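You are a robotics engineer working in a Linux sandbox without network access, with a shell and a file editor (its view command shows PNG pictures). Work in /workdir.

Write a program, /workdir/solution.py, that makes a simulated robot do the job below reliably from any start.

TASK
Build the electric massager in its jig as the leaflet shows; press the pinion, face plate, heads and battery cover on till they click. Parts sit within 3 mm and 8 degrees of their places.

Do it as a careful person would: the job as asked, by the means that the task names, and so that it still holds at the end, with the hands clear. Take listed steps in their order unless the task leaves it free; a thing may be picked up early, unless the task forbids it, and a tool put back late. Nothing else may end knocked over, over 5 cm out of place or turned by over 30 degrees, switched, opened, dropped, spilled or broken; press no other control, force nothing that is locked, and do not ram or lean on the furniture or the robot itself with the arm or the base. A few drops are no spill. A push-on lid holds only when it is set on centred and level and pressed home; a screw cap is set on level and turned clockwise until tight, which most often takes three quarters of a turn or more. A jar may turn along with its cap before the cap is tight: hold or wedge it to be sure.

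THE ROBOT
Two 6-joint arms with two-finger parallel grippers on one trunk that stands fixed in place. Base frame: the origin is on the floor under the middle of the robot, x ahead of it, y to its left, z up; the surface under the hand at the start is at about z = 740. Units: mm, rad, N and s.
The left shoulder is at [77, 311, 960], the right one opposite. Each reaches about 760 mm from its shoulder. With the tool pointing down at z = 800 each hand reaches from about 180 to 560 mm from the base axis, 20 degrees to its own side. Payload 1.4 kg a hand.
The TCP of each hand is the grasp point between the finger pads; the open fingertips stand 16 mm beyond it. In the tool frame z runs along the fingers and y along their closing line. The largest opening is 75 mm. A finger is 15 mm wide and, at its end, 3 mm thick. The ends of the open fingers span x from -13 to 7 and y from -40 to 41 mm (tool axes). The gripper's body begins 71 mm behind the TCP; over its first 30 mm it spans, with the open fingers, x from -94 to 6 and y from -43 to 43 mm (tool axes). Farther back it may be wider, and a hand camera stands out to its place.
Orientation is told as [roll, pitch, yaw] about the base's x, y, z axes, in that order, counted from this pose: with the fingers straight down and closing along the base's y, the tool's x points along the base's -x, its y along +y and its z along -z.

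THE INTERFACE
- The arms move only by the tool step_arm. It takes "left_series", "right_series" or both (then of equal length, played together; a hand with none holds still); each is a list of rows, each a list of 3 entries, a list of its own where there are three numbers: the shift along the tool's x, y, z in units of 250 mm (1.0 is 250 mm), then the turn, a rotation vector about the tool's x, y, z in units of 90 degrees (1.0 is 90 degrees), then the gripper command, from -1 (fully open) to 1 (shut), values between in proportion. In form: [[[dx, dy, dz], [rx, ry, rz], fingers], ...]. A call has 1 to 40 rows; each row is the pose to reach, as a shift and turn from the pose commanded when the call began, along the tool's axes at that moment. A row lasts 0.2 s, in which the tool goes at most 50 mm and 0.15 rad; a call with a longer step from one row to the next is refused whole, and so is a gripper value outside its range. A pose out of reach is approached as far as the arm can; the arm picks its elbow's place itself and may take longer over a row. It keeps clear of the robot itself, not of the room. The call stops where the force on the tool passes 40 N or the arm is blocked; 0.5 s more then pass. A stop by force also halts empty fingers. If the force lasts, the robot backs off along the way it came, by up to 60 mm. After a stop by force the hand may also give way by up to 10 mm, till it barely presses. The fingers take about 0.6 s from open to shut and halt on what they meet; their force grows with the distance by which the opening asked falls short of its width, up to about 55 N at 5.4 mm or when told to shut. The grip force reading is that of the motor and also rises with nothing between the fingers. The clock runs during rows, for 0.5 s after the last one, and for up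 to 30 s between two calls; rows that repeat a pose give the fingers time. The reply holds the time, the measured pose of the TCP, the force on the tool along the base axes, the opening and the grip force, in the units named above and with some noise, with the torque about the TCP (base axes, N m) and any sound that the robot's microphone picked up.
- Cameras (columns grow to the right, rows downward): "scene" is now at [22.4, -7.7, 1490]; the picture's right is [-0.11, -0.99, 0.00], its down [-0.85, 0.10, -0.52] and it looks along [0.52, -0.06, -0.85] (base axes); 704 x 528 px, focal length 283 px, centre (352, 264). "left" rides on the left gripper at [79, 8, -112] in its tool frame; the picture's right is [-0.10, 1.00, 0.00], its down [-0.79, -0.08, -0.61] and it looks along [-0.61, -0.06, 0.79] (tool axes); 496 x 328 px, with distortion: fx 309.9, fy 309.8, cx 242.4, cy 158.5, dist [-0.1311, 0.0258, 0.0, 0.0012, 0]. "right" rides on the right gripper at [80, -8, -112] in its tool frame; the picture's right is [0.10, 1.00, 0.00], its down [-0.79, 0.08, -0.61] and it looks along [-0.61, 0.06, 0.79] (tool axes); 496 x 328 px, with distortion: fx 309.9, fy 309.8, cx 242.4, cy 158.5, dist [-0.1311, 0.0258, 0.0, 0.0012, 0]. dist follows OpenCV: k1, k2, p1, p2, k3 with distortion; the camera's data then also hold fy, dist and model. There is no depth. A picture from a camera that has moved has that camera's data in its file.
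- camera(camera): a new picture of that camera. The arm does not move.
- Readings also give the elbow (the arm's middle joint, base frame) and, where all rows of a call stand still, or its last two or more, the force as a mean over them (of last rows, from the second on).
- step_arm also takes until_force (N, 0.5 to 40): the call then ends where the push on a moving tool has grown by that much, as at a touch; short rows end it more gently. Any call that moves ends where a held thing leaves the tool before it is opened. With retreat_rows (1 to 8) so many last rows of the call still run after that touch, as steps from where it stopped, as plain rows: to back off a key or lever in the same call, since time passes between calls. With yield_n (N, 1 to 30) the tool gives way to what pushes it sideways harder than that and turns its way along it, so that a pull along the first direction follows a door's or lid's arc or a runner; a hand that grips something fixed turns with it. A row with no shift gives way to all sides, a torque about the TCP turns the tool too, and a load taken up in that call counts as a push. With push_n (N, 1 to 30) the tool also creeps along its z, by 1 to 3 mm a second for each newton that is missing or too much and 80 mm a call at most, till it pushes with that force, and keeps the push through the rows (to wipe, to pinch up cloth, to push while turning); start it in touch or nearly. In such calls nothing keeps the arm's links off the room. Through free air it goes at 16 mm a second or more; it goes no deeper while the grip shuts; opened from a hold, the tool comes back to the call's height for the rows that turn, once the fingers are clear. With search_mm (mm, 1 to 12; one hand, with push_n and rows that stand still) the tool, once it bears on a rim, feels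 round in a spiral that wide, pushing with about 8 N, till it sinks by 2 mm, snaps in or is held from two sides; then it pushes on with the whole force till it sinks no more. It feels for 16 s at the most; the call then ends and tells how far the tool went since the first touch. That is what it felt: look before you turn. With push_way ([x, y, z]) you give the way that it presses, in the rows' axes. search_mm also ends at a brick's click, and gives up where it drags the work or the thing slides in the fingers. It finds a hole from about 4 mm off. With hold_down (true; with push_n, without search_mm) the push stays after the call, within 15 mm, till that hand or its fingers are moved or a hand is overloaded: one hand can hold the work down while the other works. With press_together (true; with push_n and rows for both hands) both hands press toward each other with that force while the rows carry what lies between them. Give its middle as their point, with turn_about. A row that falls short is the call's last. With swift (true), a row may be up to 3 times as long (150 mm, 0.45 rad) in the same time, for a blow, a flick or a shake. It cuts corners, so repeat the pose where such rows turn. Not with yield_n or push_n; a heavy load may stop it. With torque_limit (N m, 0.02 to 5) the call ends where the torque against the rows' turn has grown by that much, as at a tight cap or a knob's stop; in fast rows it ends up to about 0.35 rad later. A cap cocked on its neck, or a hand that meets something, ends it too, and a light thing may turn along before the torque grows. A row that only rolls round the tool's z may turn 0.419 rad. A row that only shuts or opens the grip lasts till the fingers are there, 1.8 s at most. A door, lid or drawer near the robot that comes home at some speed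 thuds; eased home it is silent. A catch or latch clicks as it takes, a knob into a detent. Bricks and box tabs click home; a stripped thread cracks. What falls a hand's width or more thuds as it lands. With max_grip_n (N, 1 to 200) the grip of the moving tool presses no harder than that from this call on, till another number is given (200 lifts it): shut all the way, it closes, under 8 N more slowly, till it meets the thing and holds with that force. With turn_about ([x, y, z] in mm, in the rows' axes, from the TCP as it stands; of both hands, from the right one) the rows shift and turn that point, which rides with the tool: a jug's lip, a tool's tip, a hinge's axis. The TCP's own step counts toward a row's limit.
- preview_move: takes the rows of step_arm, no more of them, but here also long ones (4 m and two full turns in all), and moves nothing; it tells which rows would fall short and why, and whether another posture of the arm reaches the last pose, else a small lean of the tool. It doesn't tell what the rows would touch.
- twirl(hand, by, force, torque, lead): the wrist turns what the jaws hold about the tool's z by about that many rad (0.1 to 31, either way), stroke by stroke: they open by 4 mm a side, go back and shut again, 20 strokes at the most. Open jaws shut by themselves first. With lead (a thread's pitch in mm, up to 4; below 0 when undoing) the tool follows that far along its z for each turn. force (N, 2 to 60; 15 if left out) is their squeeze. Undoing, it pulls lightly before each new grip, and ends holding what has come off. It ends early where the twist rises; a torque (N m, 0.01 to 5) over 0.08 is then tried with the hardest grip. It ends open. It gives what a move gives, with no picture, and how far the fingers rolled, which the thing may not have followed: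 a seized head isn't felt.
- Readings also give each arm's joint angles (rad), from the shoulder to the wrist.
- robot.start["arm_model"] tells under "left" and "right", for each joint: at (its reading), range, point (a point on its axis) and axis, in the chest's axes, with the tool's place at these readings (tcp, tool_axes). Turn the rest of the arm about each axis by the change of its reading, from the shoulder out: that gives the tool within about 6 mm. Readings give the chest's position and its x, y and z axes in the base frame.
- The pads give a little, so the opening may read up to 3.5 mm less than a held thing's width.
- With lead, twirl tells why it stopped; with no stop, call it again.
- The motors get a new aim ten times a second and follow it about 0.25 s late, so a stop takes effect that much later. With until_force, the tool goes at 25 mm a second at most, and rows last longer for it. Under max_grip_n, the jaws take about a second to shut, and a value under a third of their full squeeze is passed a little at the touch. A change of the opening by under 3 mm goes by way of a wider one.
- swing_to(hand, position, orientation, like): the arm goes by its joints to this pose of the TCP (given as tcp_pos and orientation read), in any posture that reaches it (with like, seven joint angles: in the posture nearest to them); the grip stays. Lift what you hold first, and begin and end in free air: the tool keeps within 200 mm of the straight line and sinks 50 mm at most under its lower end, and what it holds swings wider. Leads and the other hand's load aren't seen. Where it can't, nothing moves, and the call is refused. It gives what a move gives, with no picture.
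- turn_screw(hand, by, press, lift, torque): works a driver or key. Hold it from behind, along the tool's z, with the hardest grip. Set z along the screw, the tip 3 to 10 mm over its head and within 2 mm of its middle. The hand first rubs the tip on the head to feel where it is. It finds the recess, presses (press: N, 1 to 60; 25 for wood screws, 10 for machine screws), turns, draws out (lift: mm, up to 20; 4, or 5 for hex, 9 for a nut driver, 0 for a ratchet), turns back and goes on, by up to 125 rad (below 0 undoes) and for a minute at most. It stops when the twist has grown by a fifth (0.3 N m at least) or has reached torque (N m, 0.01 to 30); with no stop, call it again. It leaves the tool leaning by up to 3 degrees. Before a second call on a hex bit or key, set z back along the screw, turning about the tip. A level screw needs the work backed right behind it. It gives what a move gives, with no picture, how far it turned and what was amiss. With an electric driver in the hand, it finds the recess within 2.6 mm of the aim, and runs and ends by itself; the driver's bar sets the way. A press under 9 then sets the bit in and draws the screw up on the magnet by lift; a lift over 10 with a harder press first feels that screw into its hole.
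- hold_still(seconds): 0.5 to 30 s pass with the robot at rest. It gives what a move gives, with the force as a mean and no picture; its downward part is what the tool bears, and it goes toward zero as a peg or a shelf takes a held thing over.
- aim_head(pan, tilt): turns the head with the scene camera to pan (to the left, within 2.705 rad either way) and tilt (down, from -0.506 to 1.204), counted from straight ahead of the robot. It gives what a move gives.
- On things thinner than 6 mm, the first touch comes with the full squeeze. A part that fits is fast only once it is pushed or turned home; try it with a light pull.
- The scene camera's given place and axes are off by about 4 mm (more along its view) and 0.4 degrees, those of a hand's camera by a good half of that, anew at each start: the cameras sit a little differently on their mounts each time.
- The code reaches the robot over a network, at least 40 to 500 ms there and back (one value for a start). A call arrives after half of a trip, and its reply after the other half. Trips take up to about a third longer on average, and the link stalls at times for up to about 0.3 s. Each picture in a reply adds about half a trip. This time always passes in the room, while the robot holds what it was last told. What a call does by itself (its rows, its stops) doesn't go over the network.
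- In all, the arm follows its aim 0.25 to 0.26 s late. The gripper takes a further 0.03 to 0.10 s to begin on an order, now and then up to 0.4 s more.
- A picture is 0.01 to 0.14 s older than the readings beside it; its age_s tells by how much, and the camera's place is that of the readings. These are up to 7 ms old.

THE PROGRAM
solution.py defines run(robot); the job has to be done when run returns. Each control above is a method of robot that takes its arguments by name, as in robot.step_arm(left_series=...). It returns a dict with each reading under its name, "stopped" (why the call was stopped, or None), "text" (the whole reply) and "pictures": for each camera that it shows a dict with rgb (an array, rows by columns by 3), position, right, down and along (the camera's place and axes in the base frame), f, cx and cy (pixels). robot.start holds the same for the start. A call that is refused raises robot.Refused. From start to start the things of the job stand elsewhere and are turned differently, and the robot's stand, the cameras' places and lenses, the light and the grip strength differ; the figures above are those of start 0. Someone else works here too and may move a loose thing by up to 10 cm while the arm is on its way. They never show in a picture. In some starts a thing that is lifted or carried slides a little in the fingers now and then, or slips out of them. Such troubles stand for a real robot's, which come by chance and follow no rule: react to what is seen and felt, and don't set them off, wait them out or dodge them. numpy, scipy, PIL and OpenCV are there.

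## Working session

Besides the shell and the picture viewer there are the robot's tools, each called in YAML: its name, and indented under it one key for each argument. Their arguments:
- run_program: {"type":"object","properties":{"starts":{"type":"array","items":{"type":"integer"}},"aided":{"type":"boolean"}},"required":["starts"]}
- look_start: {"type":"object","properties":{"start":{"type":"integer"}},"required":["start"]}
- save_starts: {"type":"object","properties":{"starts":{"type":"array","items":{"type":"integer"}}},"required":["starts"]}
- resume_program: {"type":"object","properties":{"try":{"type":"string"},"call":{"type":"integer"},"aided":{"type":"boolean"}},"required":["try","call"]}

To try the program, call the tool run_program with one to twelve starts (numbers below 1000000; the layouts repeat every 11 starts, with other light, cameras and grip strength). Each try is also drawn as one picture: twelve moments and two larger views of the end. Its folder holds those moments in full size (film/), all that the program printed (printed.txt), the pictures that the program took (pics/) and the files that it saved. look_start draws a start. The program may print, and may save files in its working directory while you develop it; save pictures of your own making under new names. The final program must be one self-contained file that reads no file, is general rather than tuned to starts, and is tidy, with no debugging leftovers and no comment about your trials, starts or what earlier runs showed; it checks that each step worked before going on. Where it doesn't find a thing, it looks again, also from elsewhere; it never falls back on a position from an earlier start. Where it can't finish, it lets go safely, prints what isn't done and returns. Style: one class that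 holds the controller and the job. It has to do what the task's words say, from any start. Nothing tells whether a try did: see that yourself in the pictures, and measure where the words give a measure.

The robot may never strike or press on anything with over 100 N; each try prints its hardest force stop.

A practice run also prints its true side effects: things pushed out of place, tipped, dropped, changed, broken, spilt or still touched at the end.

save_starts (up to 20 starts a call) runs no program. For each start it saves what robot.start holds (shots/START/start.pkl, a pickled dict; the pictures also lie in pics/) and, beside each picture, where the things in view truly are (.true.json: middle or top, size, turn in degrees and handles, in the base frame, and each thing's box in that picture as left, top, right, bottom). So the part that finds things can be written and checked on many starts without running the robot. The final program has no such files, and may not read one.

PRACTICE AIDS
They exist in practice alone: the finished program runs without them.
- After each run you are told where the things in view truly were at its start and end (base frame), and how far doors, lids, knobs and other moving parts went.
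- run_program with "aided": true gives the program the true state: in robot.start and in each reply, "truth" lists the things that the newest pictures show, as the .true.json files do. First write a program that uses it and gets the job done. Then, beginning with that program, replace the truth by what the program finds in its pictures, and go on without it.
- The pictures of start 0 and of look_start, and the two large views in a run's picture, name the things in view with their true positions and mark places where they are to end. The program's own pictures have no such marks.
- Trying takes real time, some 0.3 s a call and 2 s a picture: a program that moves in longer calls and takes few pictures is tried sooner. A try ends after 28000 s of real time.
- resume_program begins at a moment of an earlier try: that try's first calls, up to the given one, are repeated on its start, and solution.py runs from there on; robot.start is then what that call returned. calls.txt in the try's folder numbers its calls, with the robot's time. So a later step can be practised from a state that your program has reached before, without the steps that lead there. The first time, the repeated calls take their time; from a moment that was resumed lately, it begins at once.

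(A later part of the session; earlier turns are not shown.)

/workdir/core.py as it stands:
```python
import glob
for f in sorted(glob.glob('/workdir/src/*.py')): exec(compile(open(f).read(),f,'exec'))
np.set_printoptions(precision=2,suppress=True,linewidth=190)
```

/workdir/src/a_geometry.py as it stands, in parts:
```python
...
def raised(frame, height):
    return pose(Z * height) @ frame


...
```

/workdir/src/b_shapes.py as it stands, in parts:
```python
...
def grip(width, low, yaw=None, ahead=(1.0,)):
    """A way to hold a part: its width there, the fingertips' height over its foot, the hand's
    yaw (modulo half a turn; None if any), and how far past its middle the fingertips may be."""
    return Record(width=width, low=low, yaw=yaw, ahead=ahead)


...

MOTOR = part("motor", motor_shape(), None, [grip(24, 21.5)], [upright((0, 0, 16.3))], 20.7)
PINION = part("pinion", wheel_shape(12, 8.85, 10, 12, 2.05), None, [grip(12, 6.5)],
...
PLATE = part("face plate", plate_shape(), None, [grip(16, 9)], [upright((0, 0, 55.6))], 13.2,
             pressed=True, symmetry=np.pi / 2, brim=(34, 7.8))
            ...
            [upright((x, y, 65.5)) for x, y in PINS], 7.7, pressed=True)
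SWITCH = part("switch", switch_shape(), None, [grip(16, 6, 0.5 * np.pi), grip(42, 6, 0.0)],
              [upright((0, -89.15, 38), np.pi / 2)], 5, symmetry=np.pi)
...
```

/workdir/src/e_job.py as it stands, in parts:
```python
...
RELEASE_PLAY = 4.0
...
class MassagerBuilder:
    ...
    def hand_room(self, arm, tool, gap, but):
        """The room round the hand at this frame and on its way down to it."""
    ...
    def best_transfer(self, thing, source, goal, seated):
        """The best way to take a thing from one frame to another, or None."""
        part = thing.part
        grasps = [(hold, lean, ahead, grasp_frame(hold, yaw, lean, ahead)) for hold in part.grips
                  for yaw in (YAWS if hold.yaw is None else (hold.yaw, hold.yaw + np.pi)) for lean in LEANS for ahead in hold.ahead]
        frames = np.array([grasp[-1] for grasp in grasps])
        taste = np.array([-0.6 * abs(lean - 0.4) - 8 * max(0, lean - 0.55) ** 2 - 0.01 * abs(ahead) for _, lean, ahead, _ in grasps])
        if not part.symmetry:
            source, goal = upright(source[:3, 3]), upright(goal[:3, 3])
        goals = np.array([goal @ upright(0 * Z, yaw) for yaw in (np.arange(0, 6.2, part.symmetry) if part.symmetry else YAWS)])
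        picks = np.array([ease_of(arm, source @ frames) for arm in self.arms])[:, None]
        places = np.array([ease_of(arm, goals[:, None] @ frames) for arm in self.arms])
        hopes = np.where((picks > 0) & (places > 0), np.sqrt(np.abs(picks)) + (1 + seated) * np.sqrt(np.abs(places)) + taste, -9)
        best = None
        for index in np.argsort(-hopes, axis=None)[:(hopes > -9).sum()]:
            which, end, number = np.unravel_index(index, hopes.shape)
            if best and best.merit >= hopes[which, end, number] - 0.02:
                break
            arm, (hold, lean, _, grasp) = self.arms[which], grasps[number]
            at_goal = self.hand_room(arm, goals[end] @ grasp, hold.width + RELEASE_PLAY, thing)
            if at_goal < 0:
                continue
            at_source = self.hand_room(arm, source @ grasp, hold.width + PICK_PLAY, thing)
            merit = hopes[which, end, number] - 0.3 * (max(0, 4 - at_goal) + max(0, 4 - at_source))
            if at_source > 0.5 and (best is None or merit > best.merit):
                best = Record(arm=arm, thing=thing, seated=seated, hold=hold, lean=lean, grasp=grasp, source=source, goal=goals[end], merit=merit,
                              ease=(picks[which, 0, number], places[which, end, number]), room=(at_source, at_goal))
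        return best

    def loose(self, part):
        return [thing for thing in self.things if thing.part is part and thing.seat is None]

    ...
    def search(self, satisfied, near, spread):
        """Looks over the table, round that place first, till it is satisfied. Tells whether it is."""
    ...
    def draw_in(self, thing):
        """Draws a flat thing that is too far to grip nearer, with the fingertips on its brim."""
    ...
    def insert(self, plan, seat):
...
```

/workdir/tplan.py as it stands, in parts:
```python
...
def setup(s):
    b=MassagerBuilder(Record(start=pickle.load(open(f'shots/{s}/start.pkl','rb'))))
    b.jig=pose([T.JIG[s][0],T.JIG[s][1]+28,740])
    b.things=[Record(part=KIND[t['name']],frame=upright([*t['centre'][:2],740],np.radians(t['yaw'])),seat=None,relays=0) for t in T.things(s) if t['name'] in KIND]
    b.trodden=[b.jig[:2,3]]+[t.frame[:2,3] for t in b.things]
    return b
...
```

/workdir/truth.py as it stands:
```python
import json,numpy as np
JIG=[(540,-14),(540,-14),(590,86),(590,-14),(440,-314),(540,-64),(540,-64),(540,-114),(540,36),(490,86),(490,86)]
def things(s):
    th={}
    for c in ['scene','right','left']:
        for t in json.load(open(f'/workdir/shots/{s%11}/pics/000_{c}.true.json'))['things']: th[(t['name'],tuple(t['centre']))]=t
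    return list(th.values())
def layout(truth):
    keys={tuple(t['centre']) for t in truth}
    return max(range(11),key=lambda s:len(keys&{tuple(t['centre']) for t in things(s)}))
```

```bash
cd /workdir && python3 - <<'E'
p='/workdir/src/b_shapes.py';s=open(p).read()
s=s.replace("grip(24, 21.5)","grip(24, 23)").replace("[grip(16, 6, 0.5 * np.pi), grip(42, 6, 0.0)]","[grip(16, 6.5, 0.5 * np.pi), grip(42, 6.5, 0.0)]")
open(p,'w').write(s)
p='/workdir/src/e_job.py';s=open(p).read()
s=s.replace("at_goal = self.hand_room(arm, goals[end] @ grasp, hold.width + RELEASE_PLAY, thing)\n            if at_goal < 0:","at_goal = self.hand_room(arm, raised(goals[end] @ grasp, 2), hold.width + RELEASE_PLAY, thing)\n            if at_goal < 0.5:")
open(p,'w').write(s)
E
python3 tplan.py 3 7; python3 - <<'E'
import sys;sys.path.insert(0,'/workdir')
from devwrap import *
import os;os.chdir('/workdir/v')
# dry run with an ideal fake robot to catch exceptions
from tplan import setup
os.chdir('/workdir');b=setup(3)
class Stop(Exception): pass
def go(arm,goal,gap): print('go',arm.side,goal[:3,3].round(),gap);b.n+=1
b.n=0;b.go=go;b.look=lambda a:None;b.take_stock=lambda v:None;b.robot=Record(start=b.reply)
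t=time.time();b.search(lambda:b.n>9,b.jig[:3,3],400);print(time.time()-t)
b.trace=lambda *a,**k:print(*a);b.sight=lambda *a:(_ for _ in ()).throw(Stop())
try: b.draw_in(b.loose(PLATE)[0])
except Stop: pass
E
```

```text
== 3 (590, -14)
motor l w24 L35 y-40 r15/3 m2.4; pinio l w12 L35 y-30 r9/6 m2.8; gear l w12 L40 y-40 r15/6 m2.6; gear r w12 L40 y30 r10/6 m2.6; gear l w12 L30 y-30 r15/6 m2.9; gear r w12 L35 y30 r15/6 m2.8; NONE; head l w26 L40 y-20 r5/9 m2.6; head r w26 L40 y30 r5/6 m2.6; head l w26 L35 y-10 r5/9 m2.8; head r w26 L35 y20 r5/5 m2.8; switc>[410 -20] l w42 L44 y-0 r9/11 m2.5; switc r w16 L30 y-0 r9/3 m2.6; batte>[410 -20] l w18 L25 y-90 r11/13 m2.2; batte r w18 L35 y-0 r11/2 m2.2; batte r w54 L30 y-0 r14/1 m1.9 3.8
== 7 (540, -114)
motor r w24 L25 y-0 r15/3 m2.6; pinio l w12 L40 y-20 r4/6 m2.6; gear r w12 L25 y30 r15/6 m3.0; gear r w12 L30 y60 r15/6 m2.9; gear l w12 L35 y-60 r15/6 m2.8; gear l w12 L40 y-50 r15/6 m2.6; face  r w16 L25 y50 r11/6 m3.0; head r w26 L25 y40 r5/6 m3.0; head r w26 L25 y0 r5/3 m2.8; head r w26 L25 y-30 r5/6 m3.0; head r w26 L25 y10 r5/5 m3.0; switc r w16 L30 y-0 r3/3 m2.4; batte r w42 L25 y90 r11/5 m3.0; batte r w56 L25 y90 r14/8 m3.0 3.7
go left [388. -37. 930.] 75.0
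go left [521. 207. 930.] 75.0
go left [250. 170. 890.] 75.0
go right [ 521. -207.  930.] 75.0
go right [ 272. -390.  890.] 75.0
go left [364. 238. 890.] 75.0
go left [493. 483. 930.] 75.0
go right [ 521. -393.  930.] 75.0
go left [250. 430. 890.] 75.0
go right [ 346. -179.  890.] 75.0
1.286621332168579
DRAG [-0.99 -0.14  0.  ] 100 0.5112488745861845
go right [ 729. -204.  803.] 0.0
```

run_program:
  starts: [12,13,14,15,16,17,18,19,20,21,22]
  aided: true

```text
start 12: the program ran to its end; ended at 713 s after 371 calls; force stops 0; side effects: none; picture: runs/011_start12/film.png
truly, at the start (base frame, mm): small motor middle [406.0, -184.0, 760.0], turned 175.0 degrees; nylon gear middle [456.0, -37.0, 753.0], turned -66.0 degrees; nylon gear middle [701.0, 357.0, 753.0], turned -75.0 degrees; nylon gear middle [560.0, -174.0, 753.0], turned -28.0 degrees; nylon gear middle [554.0, 330.0, 753.0], turned -123.0 degrees; battery pack middle [619.0, 259.0, 749.0], turned 28.0 degrees; switch module middle [455.0, 57.0, 749.0], turned 99.0 degrees; brass pinion middle [648.0, -20.0, 746.0], turned -29.0 degrees; face plate middle [687.0, -244.0, 749.0], turned 80.0 degrees; massage head middle [435.0, -111.0, 752.0], turned -164.0 degrees; massage head middle [398.0, 38.0, 752.0], turned 78.0 degrees; massage head middle [499.0, -127.0, 752.0], turned -148.0 degrees; massage head middle [469.0, -239.0, 752.0], turned -167.0 degrees; battery cover middle [503.0, -360.0, 751.0], turned -51.0 degrees; massager housing middle [540.0, -14.0, 775.0], turned -90.0 degrees
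truly, at the end (base frame, mm): battery pack middle [619.0, 259.0, 749.0], turned 28.0 degrees; switch module middle [455.0, 57.0, 749.0], turned 99.0 degrees; face plate middle [541.0, 15.0, 806.0], turned 89.0 degrees; massage head middle [558.0, 33.0, 818.0], turned 123.0 degrees; massage head middle [560.0, -3.0, 818.0], turned 141.0 degrees; massage head middle [564.0, -1.0, 842.0], turned 118.0 degrees; massage head middle [518.0, -68.0, 795.0], turned -99.0 degrees; battery cover middle [503.0, -360.0, 751.0], turned -51.0 degrees; massager housing middle [541.0, -13.0, 775.0], turned -90.0 degrees
FAILED head
calls 371 real 1497 cpu 33

start 13: the program ran to its end; ended at 906 s after 410 calls; force stops 0; side effects: none; picture: runs/011_start13/film.png
truly, at the start (base frame, mm): small motor middle [524.0, 223.0, 760.0], turned -76.0 degrees; nylon gear middle [736.0, 376.0, 753.0], turned 104.0 degrees; nylon gear middle [587.0, 309.0, 753.0], turned 170.0 degrees; nylon gear middle [385.0, 62.0, 753.0], turned -16.0 degrees; nylon gear middle [441.0, 270.0, 753.0], turned -8.0 degrees; battery pack middle [509.0, -53.0, 749.0], turned -65.0 degrees; switch module middle [650.0, 485.0, 749.0], turned 12.0 degrees; face plate middle [650.0, -94.0, 749.0], turned 134.0 degrees; massage head middle [382.0, -15.0, 752.0], turned -8.0 degrees; massage head middle [546.0, -152.0, 752.0], turned 136.0 degrees; massage head middle [479.0, -120.0, 752.0], turned 33.0 degrees; massage head middle [464.0, 4.0, 752.0], turned 166.0 degrees; battery cover middle [496.0, -286.0, 751.0], turned 23.0 degrees
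truly, at the end (base frame, mm): battery pack middle [590.0, 47.0, 787.0], turned 90.0 degrees; switch module middle [590.0, 24.0, 787.0], turned 90.0 degrees; face plate middle [590.0, 113.0, 806.0], turned -180.0 degrees; massage head middle [608.0, 95.0, 818.0], turned 7.0 degrees; massage head middle [572.0, 95.0, 818.0], turned 157.0 degrees; massage head middle [572.0, 131.0, 818.0], turned 75.0 degrees; massage head middle [608.0, 131.0, 818.0], turned -162.0 degrees; battery cover middle [590.0, 36.0, 789.0], turned 90.0 degrees
done
calls 410 real 1640 cpu 36

start 14: the program ran to its end; ended at 518 s after 238 calls; force stops 1, the hardest at 40 N; side effects: none; picture: runs/011_start14/film.png
truly, at the start (base frame, mm): small motor middle [393.0, 194.0, 760.0], turned -154.0 degrees; nylon gear middle [637.0, 159.0, 753.0], turned -103.0 degrees; nylon gear middle [626.0, 246.0, 753.0], turned 131.0 degrees; nylon gear middle [476.0, 73.0, 753.0], turned 165.0 degrees; nylon gear middle [469.0, 14.0, 753.0], turned 57.0 degrees; battery pack middle [449.0, 195.0, 749.0], turned 27.0 degrees; switch module middle [703.0, 248.0, 749.0], turned -164.0 degrees; face plate middle [770.0, -198.0, 749.0], turned 93.0 degrees; massage head middle [475.0, -51.0, 752.0], turned 20.0 degrees; massage head middle [395.0, -31.0, 752.0], turned 123.0 degrees; massage head middle [553.0, -319.0, 752.0], turned -111.0 degrees; massage head middle [499.0, -107.0, 752.0], turned 72.0 degrees; battery cover middle [473.0, -313.0, 751.0], turned -63.0 degrees; massager housing middle [590.0, -14.0, 775.0], turned -90.0 degrees
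truly, at the end (base frame, mm): small motor middle [591.0, 14.0, 776.0], turned -102.0 degrees; nylon gear middle [609.0, 32.0, 800.0], turned -104.0 degrees; nylon gear middle [573.0, -3.0, 800.0], turned 151.0 degrees; nylon gear middle [609.0, -3.0, 800.0], turned 155.0 degrees; nylon gear middle [573.0, 32.0, 800.0], turned 128.0 degrees; battery pack middle [449.0, 195.0, 749.0], turned 27.0 degrees; switch module middle [703.0, 248.0, 749.0], turned -164.0 degrees; brass pinion middle [591.0, 14.0, 793.0], turned 151.0 degrees; face plate middle [770.0, -198.0, 749.0], turned 93.0 degrees; massage head middle [475.0, -51.0, 752.0], turned 20.0 degrees; massage head middle [395.0, -31.0, 752.0], turned 123.0 degrees; massage head middle [553.0, -319.0, 752.0], turned -111.0 degrees; massage head middle [499.0, -107.0, 752.0], turned 72.0 degrees; battery cover middle [473.0, -313.0, 751.0], turned -63.0 degrees; massager housing middle [591.0, -14.0, 775.0], turned -90.0 degrees; leaflet middle [851.0, 120.0, 873.0], turned -92.0 degrees
FAILED face plate
calls 238 real 816 cpu 34

start 15: the program ran to its end; ended at 48 s after 17 calls; force stops 0; side effects: none; picture: runs/011_start15/film.png
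truly, at the start (base frame, mm): small motor middle [661.0, 35.0, 760.0], turned 110.0 degrees; nylon gear middle [526.0, -151.0, 753.0], turned 8.0 degrees; nylon gear middle [539.0, 29.0, 753.0], turned 129.0 degrees; nylon gear middle [301.0, -253.0, 753.0], turned 154.0 degrees; nylon gear middle [451.0, 124.0, 753.0], turned -122.0 degrees; battery pack middle [353.0, -26.0, 749.0], turned -113.0 degrees; switch module middle [678.0, -50.0, 749.0], turned -155.0 degrees; brass pinion middle [354.0, -242.0, 746.0], turned -124.0 degrees; face plate middle [520.0, -546.0, 749.0], turned 175.0 degrees; massage head middle [440.0, -162.0, 752.0], turned -147.0 degrees; massage head middle [383.0, -193.0, 752.0], turned -61.0 degrees; massage head middle [584.0, -346.0, 752.0], turned -75.0 degrees; massage head middle [360.0, -630.0, 752.0], turned -20.0 degrees; battery cover middle [546.0, -659.0, 751.0], turned 122.0 degrees; massager housing middle [440.0, -314.0, 775.0], turned -90.0 degrees
truly, at the end (base frame, mm): small motor middle [661.0, 35.0, 760.0], turned 110.0 degrees; nylon gear middle [526.0, -151.0, 753.0], turned 8.0 degrees; nylon gear middle [539.0, 29.0, 753.0], turned 129.0 degrees; nylon gear middle [301.0, -253.0, 753.0], turned 154.0 degrees; nylon gear middle [451.0, 124.0, 753.0], turned -122.0 degrees; battery pack middle [353.0, -26.0, 749.0], turned -113.0 degrees; switch module middle [678.0, -50.0, 749.0], turned -155.0 degrees; brass pinion middle [354.0, -242.0, 746.0], turned -124.0 degrees; face plate middle [520.0, -546.0, 749.0], turned 175.0 degrees; massage head middle [440.0, -162.0, 752.0], turned -147.0 degrees; massage head middle [383.0, -193.0, 752.0], turned -61.0 degrees; massage head middle [584.0, -346.0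, 752.0], turned -75.0 degrees; battery cover middle [546.0, -659.0, 751.0], turned 122.0 degrees; massager housing middle [440.0, -314.0, 775.0], turned -90.0 degrees; scrap tray middle [410.0, 635.0, 760.0], turned -90.0 degrees
Traceback (most recent call last):
  File "/workdir/devwrap.py", line 61, in go
    try: cls(r).build()
         ~~~~~~~~~~~~^^
  File "/workdir/src/e_job.py", line 679, in build
    self.calibrate(arm)
    ~~~~~~~~~~~~~~^^^^^
  File "/workdir/src/e_job.py", line 237, in calibrate
    self.go(arm, options[choice], (FULL_GAP, 25.0, 50.0)[len(views) % 3])
    ~~~~~~~^^^^^^^^^^^^^^^^^^^^^^^^^^^^^^^^^^^^^^^^^^^^^^^^^^^^^^^^^^^^^^
  File "/workdir/src/e_job.py", line 168, in go
    self.travel(arm, goal)
    ~~~~~~~~~~~^^^^^^^^^^^
  File "/workdir/src/e_job.py", line 152, in travel
    raise Setback(f"the {arm.side} arm was stopped on its way")
core.Setback: the right arm was stopped on its way

calls 17 real 68 cpu 3

start 16: the program ran to its end; ended at 639 s after 345 calls; force stops 0; side effects: none; picture: runs/011_start16/film.png
truly, at the start (base frame, mm): small motor middle [339.0, 237.0, 760.0], turned 174.0 degrees; nylon gear middle [582.0, 188.0, 753.0], turned -72.0 degrees; nylon gear middle [403.0, 51.0, 753.0], turned 41.0 degrees; nylon gear middle [562.0, 115.0, 753.0], turned 101.0 degrees; nylon gear middle [635.0, 249.0, 753.0], turned -180.0 degrees; battery pack middle [410.0, 197.0, 749.0], turned -165.0 degrees; brass pinion middle [529.0, 293.0, 746.0], turned -64.0 degrees; face plate middle [381.0, -118.0, 749.0], turned 149.0 degrees; massage head middle [428.0, -398.0, 752.0], turned 9.0 degrees; massage head middle [580.0, -362.0, 752.0], turned -9.0 degrees; massage head middle [463.0, -295.0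, 752.0], turned 98.0 degrees; massage head middle [462.0, 60.0, 752.0], turned -50.0 degrees; battery cover middle [394.0, -273.0, 751.0], turned -102.0 degrees; massager housing middle [540.0, -64.0, 775.0], turned -90.0 degrees
truly, at the end (base frame, mm): battery pack middle [410.0, 197.0, 749.0], turned -165.0 degrees; switch module middle [563.0, 391.0, 749.0], turned 147.0 degrees; face plate middle [539.0, -35.0, 806.0], turned 180.0 degrees; massage head middle [521.0, -53.0, 823.0], turned -32.0 degrees; massage head middle [557.0, -17.0, 818.0], turned -4.0 degrees; massage head middle [557.0, -53.0, 818.0], turned 59.0 degrees; massage head middle [521.0, -17.0, 818.0], turned -79.0 degrees; battery cover middle [394.0, -273.0, 751.0], turned -102.0 degrees; massager housing middle [539.0, -63.0, 775.0], turned -90.0 degrees
FAILED head
calls 345 real 1317 cpu 30

start 17: the program ran to its end; ended at 514 s after 288 calls; force stops 0; side effects: none; picture: runs/011_start17/film.png
truly, at the start (base frame, mm): small motor middle [570.0, 105.0, 760.0], turned -58.0 degrees; nylon gear middle [673.0, 39.0, 753.0], turned 91.0 degrees; nylon gear middle [593.0, 249.0, 753.0], turned 11.0 degrees; nylon gear middle [505.0, 370.0, 753.0], turned -166.0 degrees; nylon gear middle [431.0, 111.0, 753.0], turned -163.0 degrees; battery pack middle [635.0, -26.0, 749.0], turned -60.0 degrees; switch module middle [460.0, 180.0, 749.0], turned -151.0 degrees; brass pinion middle [672.0, 178.0, 746.0], turned 81.0 degrees; face plate middle [362.0, -289.0, 749.0], turned 102.0 degrees; massage head middle [461.0, 13.0, 752.0], turned 169.0 degrees; massage head middle [442.0, -87.0, 752.0], turned 102.0 degrees; massage head middle [647.0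, -110.0, 752.0], turned 104.0 degrees; massage head middle [549.0, -227.0, 752.0], turned -70.0 degrees; battery cover middle [380.0, -398.0, 751.0], turned -156.0 degrees; massager housing middle [540.0, -64.0, 775.0], turned -90.0 degrees
truly, at the end (base frame, mm): small motor middle [541.0, -35.0, 776.0], turned -79.0 degrees; nylon gear middle [523.0, -53.0, 800.0], turned 82.0 degrees; nylon gear middle [559.0, -53.0, 800.0], turned 41.0 degrees; nylon gear middle [523.0, -16.0, 800.0], turned -107.0 degrees; nylon gear middle [559.0, -16.0, 800.0], turned -172.0 degrees; battery pack middle [635.0, -26.0, 749.0], turned -60.0 degrees; switch module middle [541.0, -124.0, 787.0], turned -90.0 degrees; brass pinion middle [541.0, -35.0, 793.0], turned -27.0 degrees; face plate middle [541.0, -35.0, 806.0], turned 180.0 degrees; massage head middle [559.0, -17.0, 819.0], turned 159.0 degrees; massage head middle [559.0, -53.0, 818.0], turned 71.0 degrees; massage head middle [523.0, -53.0, 818.0], turned 93.0 degrees; massage head middle [523.0, -16.0, 818.0], turned -180.0 degrees; battery cover middle [380.0, -398.0, 751.0], turned -156.0 degrees; massager housing middle [541.0, -63.0, 775.0], turned -90.0 degrees; leaflet middle [839.0, -89.0, 873.0], turned -80.0 degrees
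FAILED battery
calls 288 real 980 cpu 31

start 18: the program ran to its end; ended at 544 s after 288 calls; force stops 0; side effects: none; picture: runs/011_start18/film.png
truly, at the start (base frame, mm): small motor middle [381.0, 58.0, 760.0], turned -34.0 degrees; nylon gear middle [598.0, 112.0, 753.0], turned 113.0 degrees; nylon gear middle [474.0, 88.0, 753.0], turned -77.0 degrees; nylon gear middle [476.0, 305.0, 753.0], turned 115.0 degrees; nylon gear middle [410.0, 116.0, 753.0], turned -48.0 degrees; battery pack middle [406.0, -38.0, 749.0], turned 118.0 degrees; switch module middle [503.0, 1.0, 749.0], turned -116.0 degrees; brass pinion middle [595.0, -2.0, 746.0], turned -50.0 degrees; face plate middle [422.0, -191.0, 749.0], turned 88.0 degrees; massage head middle [563.0, -239.0, 752.0], turned -51.0 degrees; massage head middle [527.0, -532.0, 752.0], turned -117.0 degrees; massage head middle [523.0, -375.0, 752.0], turned -10.0 degrees; battery cover middle [371.0, -494.0, 751.0], turned -96.0 degrees; massager housing middle [540.0, -114.0, 775.0], turned -90.0 degrees
truly, at the end (base frame, mm): nylon gear middle [523.0, -103.0, 800.0], turned 143.0 degrees; nylon gear middle [559.0, -103.0, 800.0], turned -86.0 degrees; nylon gear middle [523.0, -66.0, 800.0], turned -15.0 degrees; nylon gear middle [559.0, -67.0, 800.0], turned -68.0 degrees; brass pinion middle [541.0, -85.0, 793.0], turned -41.0 degrees; face plate middle [541.0, -85.0, 806.0], turned 179.0 degrees; massage head middle [559.0, -67.0, 818.0], turned -51.0 degrees; massage head middle [523.0, -103.0, 818.0], turned -127.0 degrees; massage head middle [558.0, -103.0, 818.0], turned 65.0 degrees; massage head middle [523.0, -66.0, 818.0], turned -20.0 degrees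; battery cover middle [540.0, -162.0, 789.0], turned 90.0 degrees
done
calls 288 real 1013 cpu 27

start 19: the program ran to its end; ended at 692 s after 344 calls; force stops 0; side effects: none; picture: runs/011_start19/film.png
truly, at the start (base frame, mm): small motor middle [339.0, 141.0, 760.0], turned 173.0 degrees; nylon gear middle [367.0, 283.0, 753.0], turned 111.0 degrees; nylon gear middle [459.0, 206.0, 753.0], turned -37.0 degrees; nylon gear middle [454.0, 116.0, 753.0], turned -1.0 degrees; nylon gear middle [652.0, 97.0, 753.0], turned 83.0 degrees; battery pack middle [621.0, 326.0, 749.0], turned -87.0 degrees; switch module middle [540.0, 232.0, 749.0], turned 44.0 degrees; brass pinion middle [453.0, -60.0, 746.0], turned 170.0 degrees; face plate middle [601.0, -199.0, 749.0], turned -102.0 degrees; massage head middle [672.0, -72.0, 752.0], turned 72.0 degrees; massage head middle [408.0, -307.0, 752.0], turned -95.0 degrees; massage head middle [632.0, -3.0, 752.0], turned -174.0 degrees; massage head middle [393.0, 136.0, 752.0], turned -121.0 degrees; battery cover middle [384.0, -140.0, 751.0], turned -135.0 degrees; massager housing middle [540.0, 36.0, 775.0], turned -90.0 degrees
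truly, at the end (base frame, mm): battery pack middle [541.0, -1.0, 787.0], turned -91.0 degrees; switch module middle [540.0, -24.0, 787.0], turned 90.0 degrees; face plate middle [541.0, 66.0, 805.0], turned -90.0 degrees; massage head middle [559.0, 47.0, 818.0], turned 113.0 degrees; massage head middle [523.0, 83.0, 818.0], turned -168.0 degrees; massage head middle [522.0, 48.0, 818.0], turned 176.0 degrees; massage head middle [558.0, 83.0, 818.0], turned -120.0 degrees; battery cover middle [540.0, -12.0, 789.0], turned -90.0 degrees
done
calls 344 real 1369 cpu 33

start 20: the program ran to its end; ended at 492 s after 254 calls; force stops 0; side effects: none; picture: runs/011_start20/film.png
truly, at the start (base frame, mm): small motor middle [483.0, 294.0, 760.0], turned 92.0 degrees; nylon gear middle [557.0, 368.0, 753.0], turned 163.0 degrees; nylon gear middle [295.0, 185.0, 753.0], turned -8.0 degrees; nylon gear middle [434.0, 351.0, 753.0], turned 157.0 degrees; nylon gear middle [352.0, 270.0, 753.0], turned 120.0 degrees; battery pack middle [287.0, 116.0, 749.0], turned -1.0 degrees; switch module middle [302.0, 428.0, 749.0], turned -28.0 degrees; brass pinion middle [408.0, 198.0, 746.0], turned -176.0 degrees; face plate middle [551.0, -83.0, 749.0], turned 174.0 degrees; massage head middle [360.0, 124.0, 752.0], turned 118.0 degrees; massage head middle [324.0, 42.0, 752.0], turned -30.0 degrees; massage head middle [572.0, 148.0, 752.0], turned 173.0 degrees; massage head middle [562.0, -183.0, 752.0], turned 162.0 degrees; battery cover middle [569.0, -296.0, 751.0], turned -75.0 degrees; massager housing middle [490.0, 86.0, 775.0], turned -90.0 degrees
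truly, at the end (base frame, mm): small motor middle [490.0, 115.0, 776.0], turned -29.0 degrees; nylon gear middle [516.0, 116.0, 788.0], turned 74.0 degrees; nylon gear middle [489.0, 84.0, 795.0], turned -33.0 degrees; nylon gear middle [509.0, 97.0, 805.0], turned 154.0 degrees; nylon gear middle [472.0, 132.0, 800.0], turned 19.0 degrees; battery pack middle [287.0, 116.0, 749.0], turned -1.0 degrees; switch module middle [302.0, 428.0, 749.0], turned -28.0 degrees; brass pinion middle [490.0, 115.0, 793.0], turned 134.0 degrees; face plate middle [551.0, -83.0, 749.0], turned 174.0 degrees; massage head middle [360.0, 124.0, 752.0], turned 118.0 degrees; massage head middle [324.0, 42.0, 752.0], turned -30.0 degrees; massage head middle [572.0, 148.0, 752.0], turned 173.0 degrees; massage head middle [562.0, -183.0, 752.0], turned 162.0 degrees; battery cover middle [569.0, -296.0, 751.0], turned -75.0 degrees; massager housing middle [490.0, 86.0, 775.0], turned -90.0 degrees
FAILED gear
calls 254 real 858 cpu 23

start 21: the program ran to its end; ended at 677 s after 328 calls; force stops 0; side effects: none; picture: runs/011_start21/film.png
truly, at the start (base frame, mm): small motor middle [303.0, 247.0, 760.0], turned 115.0 degrees; nylon gear middle [584.0, 251.0, 753.0], turned -109.0 degrees; nylon gear middle [675.0, 473.0, 753.0], turned 14.0 degrees; nylon gear middle [334.0, 313.0, 753.0], turned -177.0 degrees; nylon gear middle [523.0, 301.0, 753.0], turned -131.0 degrees; battery pack middle [583.0, 141.0, 749.0], turned 178.0 degrees; switch module middle [404.0, 394.0, 749.0], turned -150.0 degrees; brass pinion middle [579.0, 350.0, 746.0], turned -142.0 degrees; face plate middle [497.0, -78.0, 749.0], turned -175.0 degrees; massage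 head middle [375.0, 188.0, 752.0], turned -137.0 degrees; massage head middle [396.0, -48.0, 752.0], turned -164.0 degrees; massage head middle [428.0, 205.0, 752.0], turned 114.0 degrees; massage head middle [404.0, -241.0, 752.0], turned -167.0 degrees; battery cover middle [474.0, -220.0, 751.0], turned 13.0 degrees; massager housing middle [490.0, 86.0, 775.0], turned -90.0 degrees
truly, at the end (base frame, mm): nylon gear middle [509.0, 132.0, 800.0], turned 129.0 degrees; battery pack middle [583.0, 141.0, 749.0], turned 178.0 degrees; switch module middle [489.0, 26.0, 791.0], turned -87.0 degrees; face plate middle [490.0, 114.0, 806.0], turned 180.0 degrees; massage head middle [508.0, 132.0, 819.0], turned -137.0 degrees; massage head middle [509.0, 96.0, 818.0], turned -173.0 degrees; massage head middle [472.0, 132.0, 819.0], turned 35.0 degrees; massage head middle [472.0, 96.0, 818.0], turned -87.0 degrees; battery cover middle [474.0, -220.0, 751.0], turned 13.0 degrees; massager housing middle [490.0, 85.0, 775.0], turned -90.0 degrees; leaflet middle [757.0, 140.0, 873.0], turned -89.0 degrees
FAILED battery
calls 328 real 1169 cpu 36

start 22: the program ran to its end; ended at 864 s after 468 calls; force stops 0; side effects: none; picture: runs/011_start22/film.png
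truly, at the start (base frame, mm): small motor middle [628.0, 167.0, 760.0], turned -177.0 degrees; nylon gear middle [495.0, 313.0, 753.0], turned 103.0 degrees; nylon gear middle [556.0, 179.0, 753.0], turned 162.0 degrees; nylon gear middle [383.0, 51.0, 753.0], turned 90.0 degrees; nylon gear middle [503.0, 389.0, 753.0], turned -75.0 degrees; battery pack middle [462.0, 242.0, 749.0], turned 163.0 degrees; switch module middle [430.0, 409.0, 749.0], turned 44.0 degrees; brass pinion middle [632.0, 309.0, 746.0], turned -24.0 degrees; face plate middle [581.0, -172.0, 749.0], turned -36.0 degrees; massage head middle [546.0, -290.0, 752.0], turned 109.0 degrees; massage head middle [330.0, -326.0, 752.0], turned 51.0 degrees; massage head middle [354.0, -263.0, 752.0], turned 100.0 degrees; massage head middle [602.0, -304.0, 752.0], turned -68.0 degrees; battery cover middle [413.0, -169.0, 751.0], turned -2.0 degrees
truly, at the end (base frame, mm): face plate middle [541.0, 15.0, 806.0], turned -1.0 degrees; massage head middle [559.0, 33.0, 818.0], turned 109.0 degrees; massage head middle [559.0, -3.0, 818.0], turned 109.0 degrees; massage head middle [523.0, 33.0, 818.0], turned 161.0 degrees; massage head middle [523.0, -3.0, 818.0], turned 21.0 degrees; battery cover middle [543.0, -63.0, 799.0], turned 92.0 degrees; massager housing middle [541.0, -13.0, 775.0], turned -90.0 degrees
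FAILED battery cover
calls 468 real 1930 cpu 41
```

```bash
cd /workdir
for s in 12 13 14 15 16 17 18 19 20 21 22; do echo "== $s"; grep -E 'SETBACK|INCOMPLETE|truth|FALSE|TIPPED|FAILED|DRAG|dragged|bearing|lay out|found' runs/011_start$s/trace.txt | cut -c1-260; done
```

```text
== 12
 46 t94 found 14 
241 t467 SETBACK the head won't go in 
242 t467 truth [[[558.0 32.0 818.0] 2] [[559.0 -5.0 823.0] 1] [[499.0 -127.0 752.0] 0] [[469.0 -239.0 752.0] 0]] [553.4 -4.6 829.6] 
293 t561 SETBACK the head won't go in 
294 t561 truth [[[559.0 33.0 818.0] 2] [[560.0 -3.0 817.0] 2] [[559.0 -4.0 842.0] 1] [[469.0 -239.0 752.0] 0]] [557.1 -2.7 846.0] 
311 t591 SETBACK the housing isn't seen 
312 t591 truth [[[559.0 33.0 818.0] 2] [[562.0 -1.0 818.0] 13] [[570.0 2.0 842.0] 21] [[568.0 1.0 867.0] 5]] [565.8 2.9 871.2] 
371 t713 FAILED head 
== 13
 57 t138 found 14 
== 14
 43 t102 found 14 
146 t310 DRAG [-0.99 -0.14 0.00] 100 0.74 
151 t328 bearing [-2.2 -0.50 1.5] 
152 t334 dragged [4.0 0.60 0.10] 
156 t339 SETBACK the face plate isn't where it was 
161 t349 DRAG [-0.99 -0.14 0.00] 100 0.74 
165 t359 bearing [-8.4 -1.5 2.8] 
166 t365 dragged [4.0 -0.40 0.00] 
170 t370 SETBACK the face plate isn't where it was 
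175 t380 DRAG [-0.99 -0.14 0.00] 100 0.74 
179 t390 bearing [-4.5 -1.2 2.0] 
180 t396 dragged [4.0 0.70 -0.70] 
184 t401 SETBACK the face plate isn't where it was 
189 t411 DRAG [-0.99 -0.14 0.00] 100 0.74 
193 t421 bearing [-3.8 -1.8 2.3] 
194 t427 dragged [3.7 -0.10 -0.80] 
198 t432 SETBACK the face plate isn't where it was 
203 t442 DRAG [-0.99 -0.14 0.00] 100 0.74 
207 t453 bearing [-3.0 -1.1 1.4] 
208 t455 INCOMPLETE stopped in row 10 (right hand): the force on the tool passed its limit at 40 N (the readings are from after the stop); the commanded pose is now the measured one 0.00  | stops so far: 1, the hardest at 40 N / stopped in row 10 (right hand):
208 t455 dragged [-4.9 -0.40 0.10] 
212 t460 DRAG [-0.99 -0.14 0.00] 100 0.66 
216 t469 bearing [-1.0 -0.20 2.4] 
217 t476 dragged [5.0 0.30 -0.20] 
221 t480 SETBACK the face plate isn't where it was 
226 t491 DRAG [-0.99 -0.14 0.00] 100 0.74 
230 t501 bearing [3.6 0.00 0.30] 
231 t507 dragged [4.2 -0.50 -0.20] 
235 t512 SETBACK the face plate isn't where it was 
238 t517 FAILED face plate 
== 15
 17 t47 INCOMPLETE None 74.9  | right hand out of reach, approached as far as the arm can: row 8 (row 8: the arm would meet the robot's body; short by 7.0 mm and 0.035 rad)
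== 16
 41 t88 found 14 
 65 t138 SETBACK the pinion isn't gripped well 
 75 t153 SETBACK the pinion isn't gripped well 
287 t525 SETBACK the head won't go in 
288 t525 truth [[[522.0 -52.0 823.0] 0] [[557.0 -17.0 818.0] 2] [[557.0 -53.0 818.0] 2] [[521.0 -17.0 818.0] 2]] [519.7 -53.6 829.6] 
345 t639 FAILED head 
== 17
 39 t87 found 14 
 39 t87 lay out battery True False 
 63 t128 SETBACK the pinion isn't gripped well 
 68 t134 SETBACK the pinion isn't where it was 
 84 t159 SETBACK the pinion isn't gripped well 
288 t513 FAILED battery 
== 18
 48 t105 found 14 
== 19
 34 t74 found 14 
112 t224 SETBACK the gear isn't where it was 
== 20
 44 t96 found 14 
 93 t193 INCOMPLETE None 23.8  | left hand out of reach, approached as far as the arm can: row 2 (row 2: the arm would meet the robot's body; short by 5.0 mm and 0.0 rad)
 95 t194 INCOMPLETE None 23.8  | left hand out of reach, approached as far as the arm can: row 2 (row 2: the arm would meet the robot's body; short by 8.0 mm and 0.017 rad)
 97 t196 INCOMPLETE None 23.8  | left hand out of reach, approached as far as the arm can: row 2 (row 2: the arm would meet the robot's body; short by 8.0 mm and 0.017 rad)
 99 t197 INCOMPLETE None 23.8  | left hand out of reach, approached as far as the arm can: row 2 (row 2: the arm would meet the robot's body; short by 9.0 mm and 0.017 rad)
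101 t198 SETBACK the gear isn't gripped well 
153 t296 SETBACK the gear won't go in 
154 t296 truth [[[502.0 102.0 791.0] 100] [[511.0 100.0 822.0] 1] [[434.0 351.0 753.0] 0] [[352.0 270.0 753.0] 0]] [512.1 100.5 836.6] 
254 t492 FAILED gear 
== 21
 56 t127 found 14 
271 t574 SETBACK the battery isn't where it was 
280 t591 SETBACK the battery isn't where it was 
289 t607 SETBACK the battery isn't where it was 
298 t623 SETBACK the battery isn't where it was 
307 t639 SETBACK the battery isn't where it was 
316 t656 SETBACK the battery isn't where it was 
325 t672 SETBACK the battery isn't where it was 
328 t677 FAILED battery 
== 22
 46 t96 found 14 
238 t436 SETBACK the head won't go in 
239 t436 truth [[[559.0 33.0 818.0] 2] [[330.0 -326.0 752.0] 0] [[354.0 -263.0 752.0] 0] [[562.0 -5.0 825.0] 0]] [557.6 -4.9 832.7] 
410 t746 SETBACK the battery cover won't go in 
411 t746 truth [[[546.0 -62.0 802.0] 1]] [545.8 -67.4 818.5] 
468 t864 FAILED battery cover 
```

```bash
cd /workdir && f(){ awk -v a=$2 -v b=$3 '$1>=a && $1<=b' runs/011_start$1/trace.txt | cut -c1-150; }; f 12 165 215 | grep -v sight; echo; f 16 238 262 | grep -v sight
```

```text
165 t321 grasp miss [-0.35 1.1 0.50 -0.14 -0.11 0.07] 
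166 t322 gripped 14.3 58.4 
168 t327 held 0.80 0.70 0.71 [0.01 0.01 -0.00 0.00 -0.01 -0.02] [0.05 -0.02 0.24 -0.12 -0.48 0.02] 
168 t327 align [-1.1 -2.0 31.5 0.07 -1.0 -0.36] 
170 t330 held 0.68 0.77 0.77 [0.01 0.00 0.00 -0.01 -0.03 -0.03] [0.10 0.00 0.24 -0.09 -0.47 0.04] 
170 t330 align [-0.57 -0.58 16.1 -0.46 0.27 0.36] 
171 t334 lowered [-0.56 0.29 6.0 0.02 0.13 0.09] [0.00 0.70 0.40]  
172 t335 home [-0.58 0.83 0.94 0.06 0.02 0.10] [-3.6 -2.5 4.1]  
173 t337 pushed [-0.40 0.36 -0.34 -0.05 0.03 0.03] [-2.3 -2.1 7.4] snap 
177 t341 rests at [0.03 -0.01 -0.03 0.06 -0.06 0.63] 0.84 
177 t341 PLAN head True right 26 35.0 [1.0 1.0] [4.9 6.0] 2.8 [435.0 -111.0] [559.4 32.2] 
181 t350 grasp miss [-1.9 -0.58 1.0 0.22 -0.13 0.22] 
182 t352 gripped 24.7 57.8 
184 t357 held 0.76 0.55 0.54 [0.16 0.32 -0.07 0.44 -0.28 0.58] [0.03 0.35 0.64 -0.13 -0.28 -0.57] 
184 t357 align [-0.15 -2.8 28.4 -0.28 -0.64 0.00] 
186 t360 held 0.74 0.56 0.54 [0.41 0.31 -0.11 0.38 -0.67 0.07] [0.05 0.41 0.75 -0.22 -0.32 -0.08] 
186 t360 align [-0.25 -0.10 12.7 0.14 -0.13 -0.00] 
187 t364 lowered [1.4 1.3 4.3 0.12 -0.15 0.14] [0.50 0.00 4.6]  
188 t366 home [1.2 1.7 1.8 0.21 -0.29 0.14] [-1.7 -1.7 6.4]  
189 t367 pushed [1.4 1.5 -1.6 0.35 -0.48 0.14] [-1.8 -1.7 8.2] snap 
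193 t371 PLAN head True left 26 35.0 [1.0 1.0] [4.9 3.6] 2.7 [398.0 38.0] [559.7 -3.8] 
198 t386 grasp miss [0.18 -0.92 0.79 -0.09 -0.13 -0.09] 
199 t388 gripped 24.7 58.3 
201 t392 held 0.76 0.63 0.62 [-0.53 0.11 0.16 0.16 0.94 0.08] [-0.13 -0.12 -0.09 -0.00 0.18 -0.09] 
201 t392 align [0.47 -0.05 28.9 -0.77 -0.20 0.00] 
203 t395 held 0.72 0.59 0.60 [0.11 -0.03 -0.17 0.07 0.59 0.11] [0.19 -0.23 -0.12 -0.03 0.30 -0.10] 
203 t395 align [0.61 0.59 9.9 0.41 -0.01 -0.00] 
204 t399 lowered [1.3 -0.96 5.9 0.03 -0.51 0.25] [0.70 -0.50 1.7]  
205 t400 urged [1.6 -0.86 5.4 0.00 -0.63 0.25] [0.30 -0.40 2.4]  
206 t400 held 0.72 0.58 0.59 [0.20 -0.09 -0.15 -0.02 0.49 0.00] [0.28 -0.22 -0.19 -0.01 0.27 -0.00] 
206 t400 depth shift -3.6 
206 t400 align [-1.6 0.07 6.5 -0.12 -0.81 -0.00] 
207 t405 lowered [0.68 -1.2 7.8 0.03 -0.32 0.14] [-0.40 0.10 2.4]  
208 t406 urged [0.93 -0.60 6.9 0.27 -0.60 0.22] [-1.8 0.70 6.0]  
209 t406 held 0.73 0.58 0.58 [-0.24 0.02 0.02 0.06 0.59 -0.06] [0.20 -0.21 -0.15 0.01 0.29 0.06] 
209 t406 depth shift -2.4 
209 t406 align [0.97 -0.78 7.0 0.25 -0.48 0.00] 
210 t410 lowered [0.55 -1.2 7.4 -0.02 -0.37 -0.03] [-0.30 0.90 3.1]  
211 t412 urged [0.66 -0.72 6.8 0.06 -0.44 0.10] [-1.1 0.50 4.2]  
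212 t412 held 0.73 0.59 0.59 [-0.04 -0.01 -0.08 0.07 0.62 0.03] [0.27 -0.20 -0.15 0.03 0.27 -0.02] 
212 t412 depth shift -2.8 
212 t412 align [0.32 -0.66 6.9 0.06 -0.67 0.00] 
213 t416 lowered [0.68 -2.6 8.0 -0.27 -0.38 -0.21] [-1.6 0.30 3.7]  
214 t417 urged [1.4 -2.7 8.2 -0.32 -0.60 -0.09] [0.40 -0.50 5.0]  
215 t417 held 0.73 0.57 0.58 [-2.2 0.49 1.3 -0.10 -0.43 -0.01] [0.19 -0.23 -0.13 -0.00 0.29 0.00] 
215 t417 depth shift -0.82 
215 t417 align [3.1 -3.6 7.5 -0.31 -0.84 -0.00] 

238 t434 rests at [0.47 0.19 -0.07 0.01 -1.6 0.40] 0.69 
238 t434 PLAN head True right 26 25.0 [1.0 1.0] [4.9 4.2] 3.0 [428.0 -398.0] [524.1 -53.9] 
242 t442 grasp miss [-0.74 -2.0 1.3 -0.05 -0.00 -0.20] 
244 t446 grasp miss [-0.84 -0.99 0.28 0.19 0.01 0.16] 
245 t447 gripped 24.7 55.9 
247 t452 held 0.76 0.59 0.60 [0.04 0.03 -0.13 -0.16 0.46 0.03] [0.11 -0.05 -0.15 -0.10 0.18 -0.03] 
247 t452 align [0.97 0.31 28.3 0.05 -0.21 -0.00] 
249 t455 held 0.73 0.54 0.55 [-0.04 -0.04 -0.11 -0.29 0.56 0.04] [-0.13 -0.07 0.07 0.06 0.26 -0.04] 
249 t455 align [-0.09 -0.83 11.9 -0.32 0.48 0.00] 
250 t458 lowered [0.76 0.50 5.8 0.28 -0.48 0.00] [-0.60 -0.40 2.7]  
251 t460 urged [0.77 0.50 5.2 0.32 -0.58 0.00] [0.20 0.40 5.8]  
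252 t460 held 0.73 0.52 0.53 [-0.14 -0.04 -0.02 -0.15 0.62 0.01] [-0.12 -0.08 0.00 -0.02 0.21 -0.01] 
252 t460 depth shift -3.8 
252 t460 align [-1.4 -0.69 6.6 0.29 -1.0 -0.00] 
253 t464 lowered [-1.1 -0.57 7.0 -0.19 0.20 0.03] [1.8 1.2 3.5]  
254 t465 urged [-1.2 -0.88 5.9 -0.15 0.09 0.03] [-0.10 -1.1 5.5]  
255 t465 held 0.71 0.52 0.52 [-0.42 -0.18 0.23 -0.15 0.45 0.03] [-0.13 -0.09 0.04 0.02 0.18 -0.03] 
255 t465 depth shift -4.1 
255 t465 align [-1.3 -0.74 6.3 -0.12 0.36 0.00] 
256 t469 lowered [1.1 -0.01 9.2 0.15 -0.27 0.08] [0.20 -0.60 6.4]  
257 t471 urged [1.6 0.32 9.0 0.22 -0.48 0.02] [2.1 -0.20 7.0]  
258 t471 held 0.71 0.52 0.51 [-0.44 -0.18 0.16 -0.28 0.90 0.06] [-0.16 -0.07 0.00 0.02 0.38 -0.06] 
258 t471 depth shift -0.14 
258 t471 align [5.1 2.1 7.7 0.08 0.07 0.00] 
259 t475 lowered [0.60 0.56 6.7 0.42 -0.26 -0.08] [-0.20 -0.40 3.2]  
260 t476 urged [0.81 0.56 5.8 0.45 -0.36 -0.08] [-0.40 -1.6 4.7]  
261 t476 held 0.72 0.51 0.51 [-0.25 -0.07 0.08 -0.10 0.60 0.04] [-0.13 -0.09 0.03 -0.01 0.18 -0.04] 
261 t476 depth shift -3.4 
261 t476 align [-1.7 -0.60 6.8 0.47 -1.1 -0.00] 
262 t480 lowered [-0.26 0.09 7.6 -0.14 0.04 -0.15] [0.80 1.1 3.1]  
```

```bash
cd /workdir && f(){ awk -v a=$2 -v b=$3 '$1>=a && $1<=b' runs/011_start$1/trace.txt | cut -c1-150; }; f 22 355 385 | grep -v sight; for s in 13 18 19; do echo == $s; awk '/PLAN battery cover/{p=1} p' runs/011_start$s/trace.txt | grep -vE 'sight|held' | cut -c1-130; done
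```

```text
355 t646 lowered [1.2 -0.93 2.8 -0.04 -0.42 0.17] [-0.20 0.00 2.6]  
356 t647 home [1.8 -0.48 -0.86 0.15 -0.54 0.30] [-0.30 -0.10 4.4]  
360 t651 rests at [1.6 -0.39 -0.56 0.07 -0.39 0.53] 0.84 
360 t651 PLAN battery cover True right 56 35.0 [1.0 1.0] [14.4 8.5] 2.8 [413.0 -169.0] [542.1 -63.3] 
365 t665 grasp miss [0.21 -0.14 1.9 0.17 -0.38 0.14] 
367 t668 grasp miss [1.8 0.44 2.4 -0.02 0.01 -0.60] 
369 t671 grasp miss [-0.91 -0.62 1.2 -0.11 -0.22 0.26] 
370 t673 gripped 55.1 55.3 
372 t680 held 0.42 0.79 0.79 [0.02 -0.18 0.07 -0.01 -0.01 -0.02] [0.05 -0.07 0.56 0.11 -0.29 -0.08] 
372 t680 align [2.0 -3.0 25.8 -0.31 -1.4 0.12] 
374 t682 held 0.38 0.77 0.76 [0.09 -0.14 0.07 -0.01 -0.17 -0.18] [0.01 -0.19 0.59 0.06 -0.18 -0.07] 
374 t682 align [4.0 2.2 23.7 0.38 -0.03 -0.61] 
376 t685 held 0.36 0.78 0.78 [0.09 -0.22 0.08 -0.03 -0.10 -0.15] [0.02 -0.11 0.57 0.04 -0.20 -0.06] 
376 t685 align [3.8 2.5 24.0 1.0 -0.71 -0.17] 
378 t688 held 0.36 0.77 0.76 [0.07 -0.18 0.08 -0.04 -0.13 -0.13] [0.24 -0.69 0.79 -0.09 -0.17 0.06] 
378 t688 align [1.5 0.92 24.1 0.61 -0.08 -0.60] 
379 t692 lowered [2.6 2.2 23.8 1.1 -0.61 -0.68] [0.70 -1.5 13.4]  
380 t693 urged [2.8 2.2 23.5 1.1 -0.61 -0.68] [0.00 -2.2 14.0]  
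381 t693 held 0.29 0.78 0.78 [0.14 -0.49 0.17 -0.07 -0.07 -0.10] [0.02 0.01 0.55 -0.06 -0.25 -0.07] 
381 t693 depth shift 29.3 
381 t693 align [2.1 5.6 22.8 1.4 -0.77 -0.99] 
382 t697 lowered [2.4 1.5 16.9 0.65 -0.63 -0.35] [-1.1 -1.5 10.2]  
383 t698 urged [2.8 2.1 16.7 0.75 -0.50 -0.65] [0.00 -1.5 10.6]  
384 t698 held 0.41 0.81 0.81 [-0.02 -0.04 0.01 -0.01 -0.06 0.05] [-0.00 -0.13 0.58 -0.17 -0.28 -0.08] 
384 t698 depth shift 19.6 
384 t698 align [3.0 2.4 16.6 0.41 -0.55 -0.72] 
385 t702 lowered [3.3 2.3 16.8 0.54 -0.71 -0.34] [0.20 -0.70 11.0]  
== 13
386 t845 PLAN battery cover True right 54 40.0 [1.0 0.96] [14.5 1.6] 1.7 [496.0 -286.0] [592.5 36.2] 
391 t862 grasp miss [0.48 -1.7 1.3 0.08 -0.47 -0.79] 
393 t865 grasp miss [-1.2 0.40 0.47 0.24 0.02 -0.01] 
394 t868 gripped 52.9 58.0 
396 t873 align [-1.3 0.56 23.5 -0.07 -0.57 0.47] 
398 t877 align [-2.5 2.1 10.1 -0.15 -0.59 0.06] 
400 t881 align [-0.84 1.1 7.9 0.18 0.29 0.24] 
401 t886 lowered [2.0 1.5 4.7 0.46 -0.65 -0.07] [1.0 -0.10 2.6]  
402 t887 urged [3.0 1.8 4.6 0.54 -0.83 -0.05] [-2.0 -1.0 3.0]  
403 t887 depth shift 1.2 
403 t887 align [6.0 1.6 5.4 0.29 0.11 -0.08] 
404 t892 lowered [2.3 0.35 4.2 0.47 -0.26 -0.28] [-4.1 -3.0 3.4]  
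405 t894 urged [2.0 0.72 0.60 0.35 -0.18 0.18] [0.00 0.60 3.3] snap 
409 t898 rests at [-0.84 -0.32 0.45 -0.01 -0.24 -0.21] 0.83 
== 18
270 t501 PLAN battery cover True right 56 25.0 [1.0 1.0] [14.4 8.5] 3.0 [371.0 -494.0] [541.9 -163.2] 
275 t514 grasp miss [0.07 -0.78 0.77 -0.16 -0.29 -0.18] 
276 t516 gripped 55.0 60.0 
279 t526 align [3.8 -2.5 26.1 -0.69 -0.30 -0.13] 
281 t529 align [-1.1 0.90 7.4 0.22 0.07 0.08] 
282 t533 lowered [-0.11 -0.15 1.5 -0.18 0.03 -0.07] [2.7 0.40 2.4]  
283 t534 home [-0.08 -0.11 0.36 -0.07 -0.07 -0.00] [2.8 -0.30 6.1] snap 
287 t538 rests at [-0.15 0.03 0.97 -0.15 -0.12 -0.29] 0.84 
== 19
316 t631 PLAN battery cover True right 56 40.0 [1.0 0.86] [14.5 8.6] 2.5 [384.0 -140.0] [541.8 -13.4] 
321 t646 grasp miss [0.82 0.48 2.0 0.41 -0.32 -0.15] 
323 t649 grasp miss [0.88 0.49 0.45 0.23 -0.15 -0.05] 
324 t651 gripped 55.0 49.7 
326 t655 align [2.4 -0.70 27.5 -0.65 -0.37 -0.26] 
328 t658 align [1.6 -0.22 10.0 -0.18 -0.75 0.08] 
329 t662 lowered [2.0 2.8 21.0 1.8 0.03 -0.08] [1.1 -2.2 7.5]  
330 t664 urged [2.5 3.1 20.3 2.4 0.25 -0.17] [0.20 -2.9 8.9]  
331 t664 depth shift 26.7 
331 t664 align [2.1 7.0 21.0 2.9 0.25 -0.34] 
332 t668 lowered [2.4 0.04 6.4 0.27 -0.29 -0.20] [-0.30 -1.6 2.2]  
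333 t669 urged [2.6 0.59 6.1 0.39 -0.28 -0.20] [0.30 -0.50 4.2]  
334 t669 depth shift 1.6 
334 t669 align [3.1 -2.3 5.4 0.00 -0.17 0.13] 
335 t674 lowered [2.1 -0.07 5.9 0.28 -0.15 -0.03] [3.0 0.40 4.6]  
336 t675 urged [2.2 0.37 5.7 0.38 -0.05 -0.19] [1.3 -0.70 5.5]  
337 t675 depth shift 1.6 
337 t675 align [2.8 1.1 5.5 0.49 0.11 -0.29] 
338 t679 lowered [1.4 0.56 1.8 0.17 0.00 -0.01] [1.0 0.10 3.4]  
339 t681 home [1.1 0.89 0.52 0.27 0.01 -0.13] [2.1 0.10 5.0] snap 
343 t685 rests at [-0.10 0.50 1.5 -0.60 -0.11 0.22] 0.92 
```

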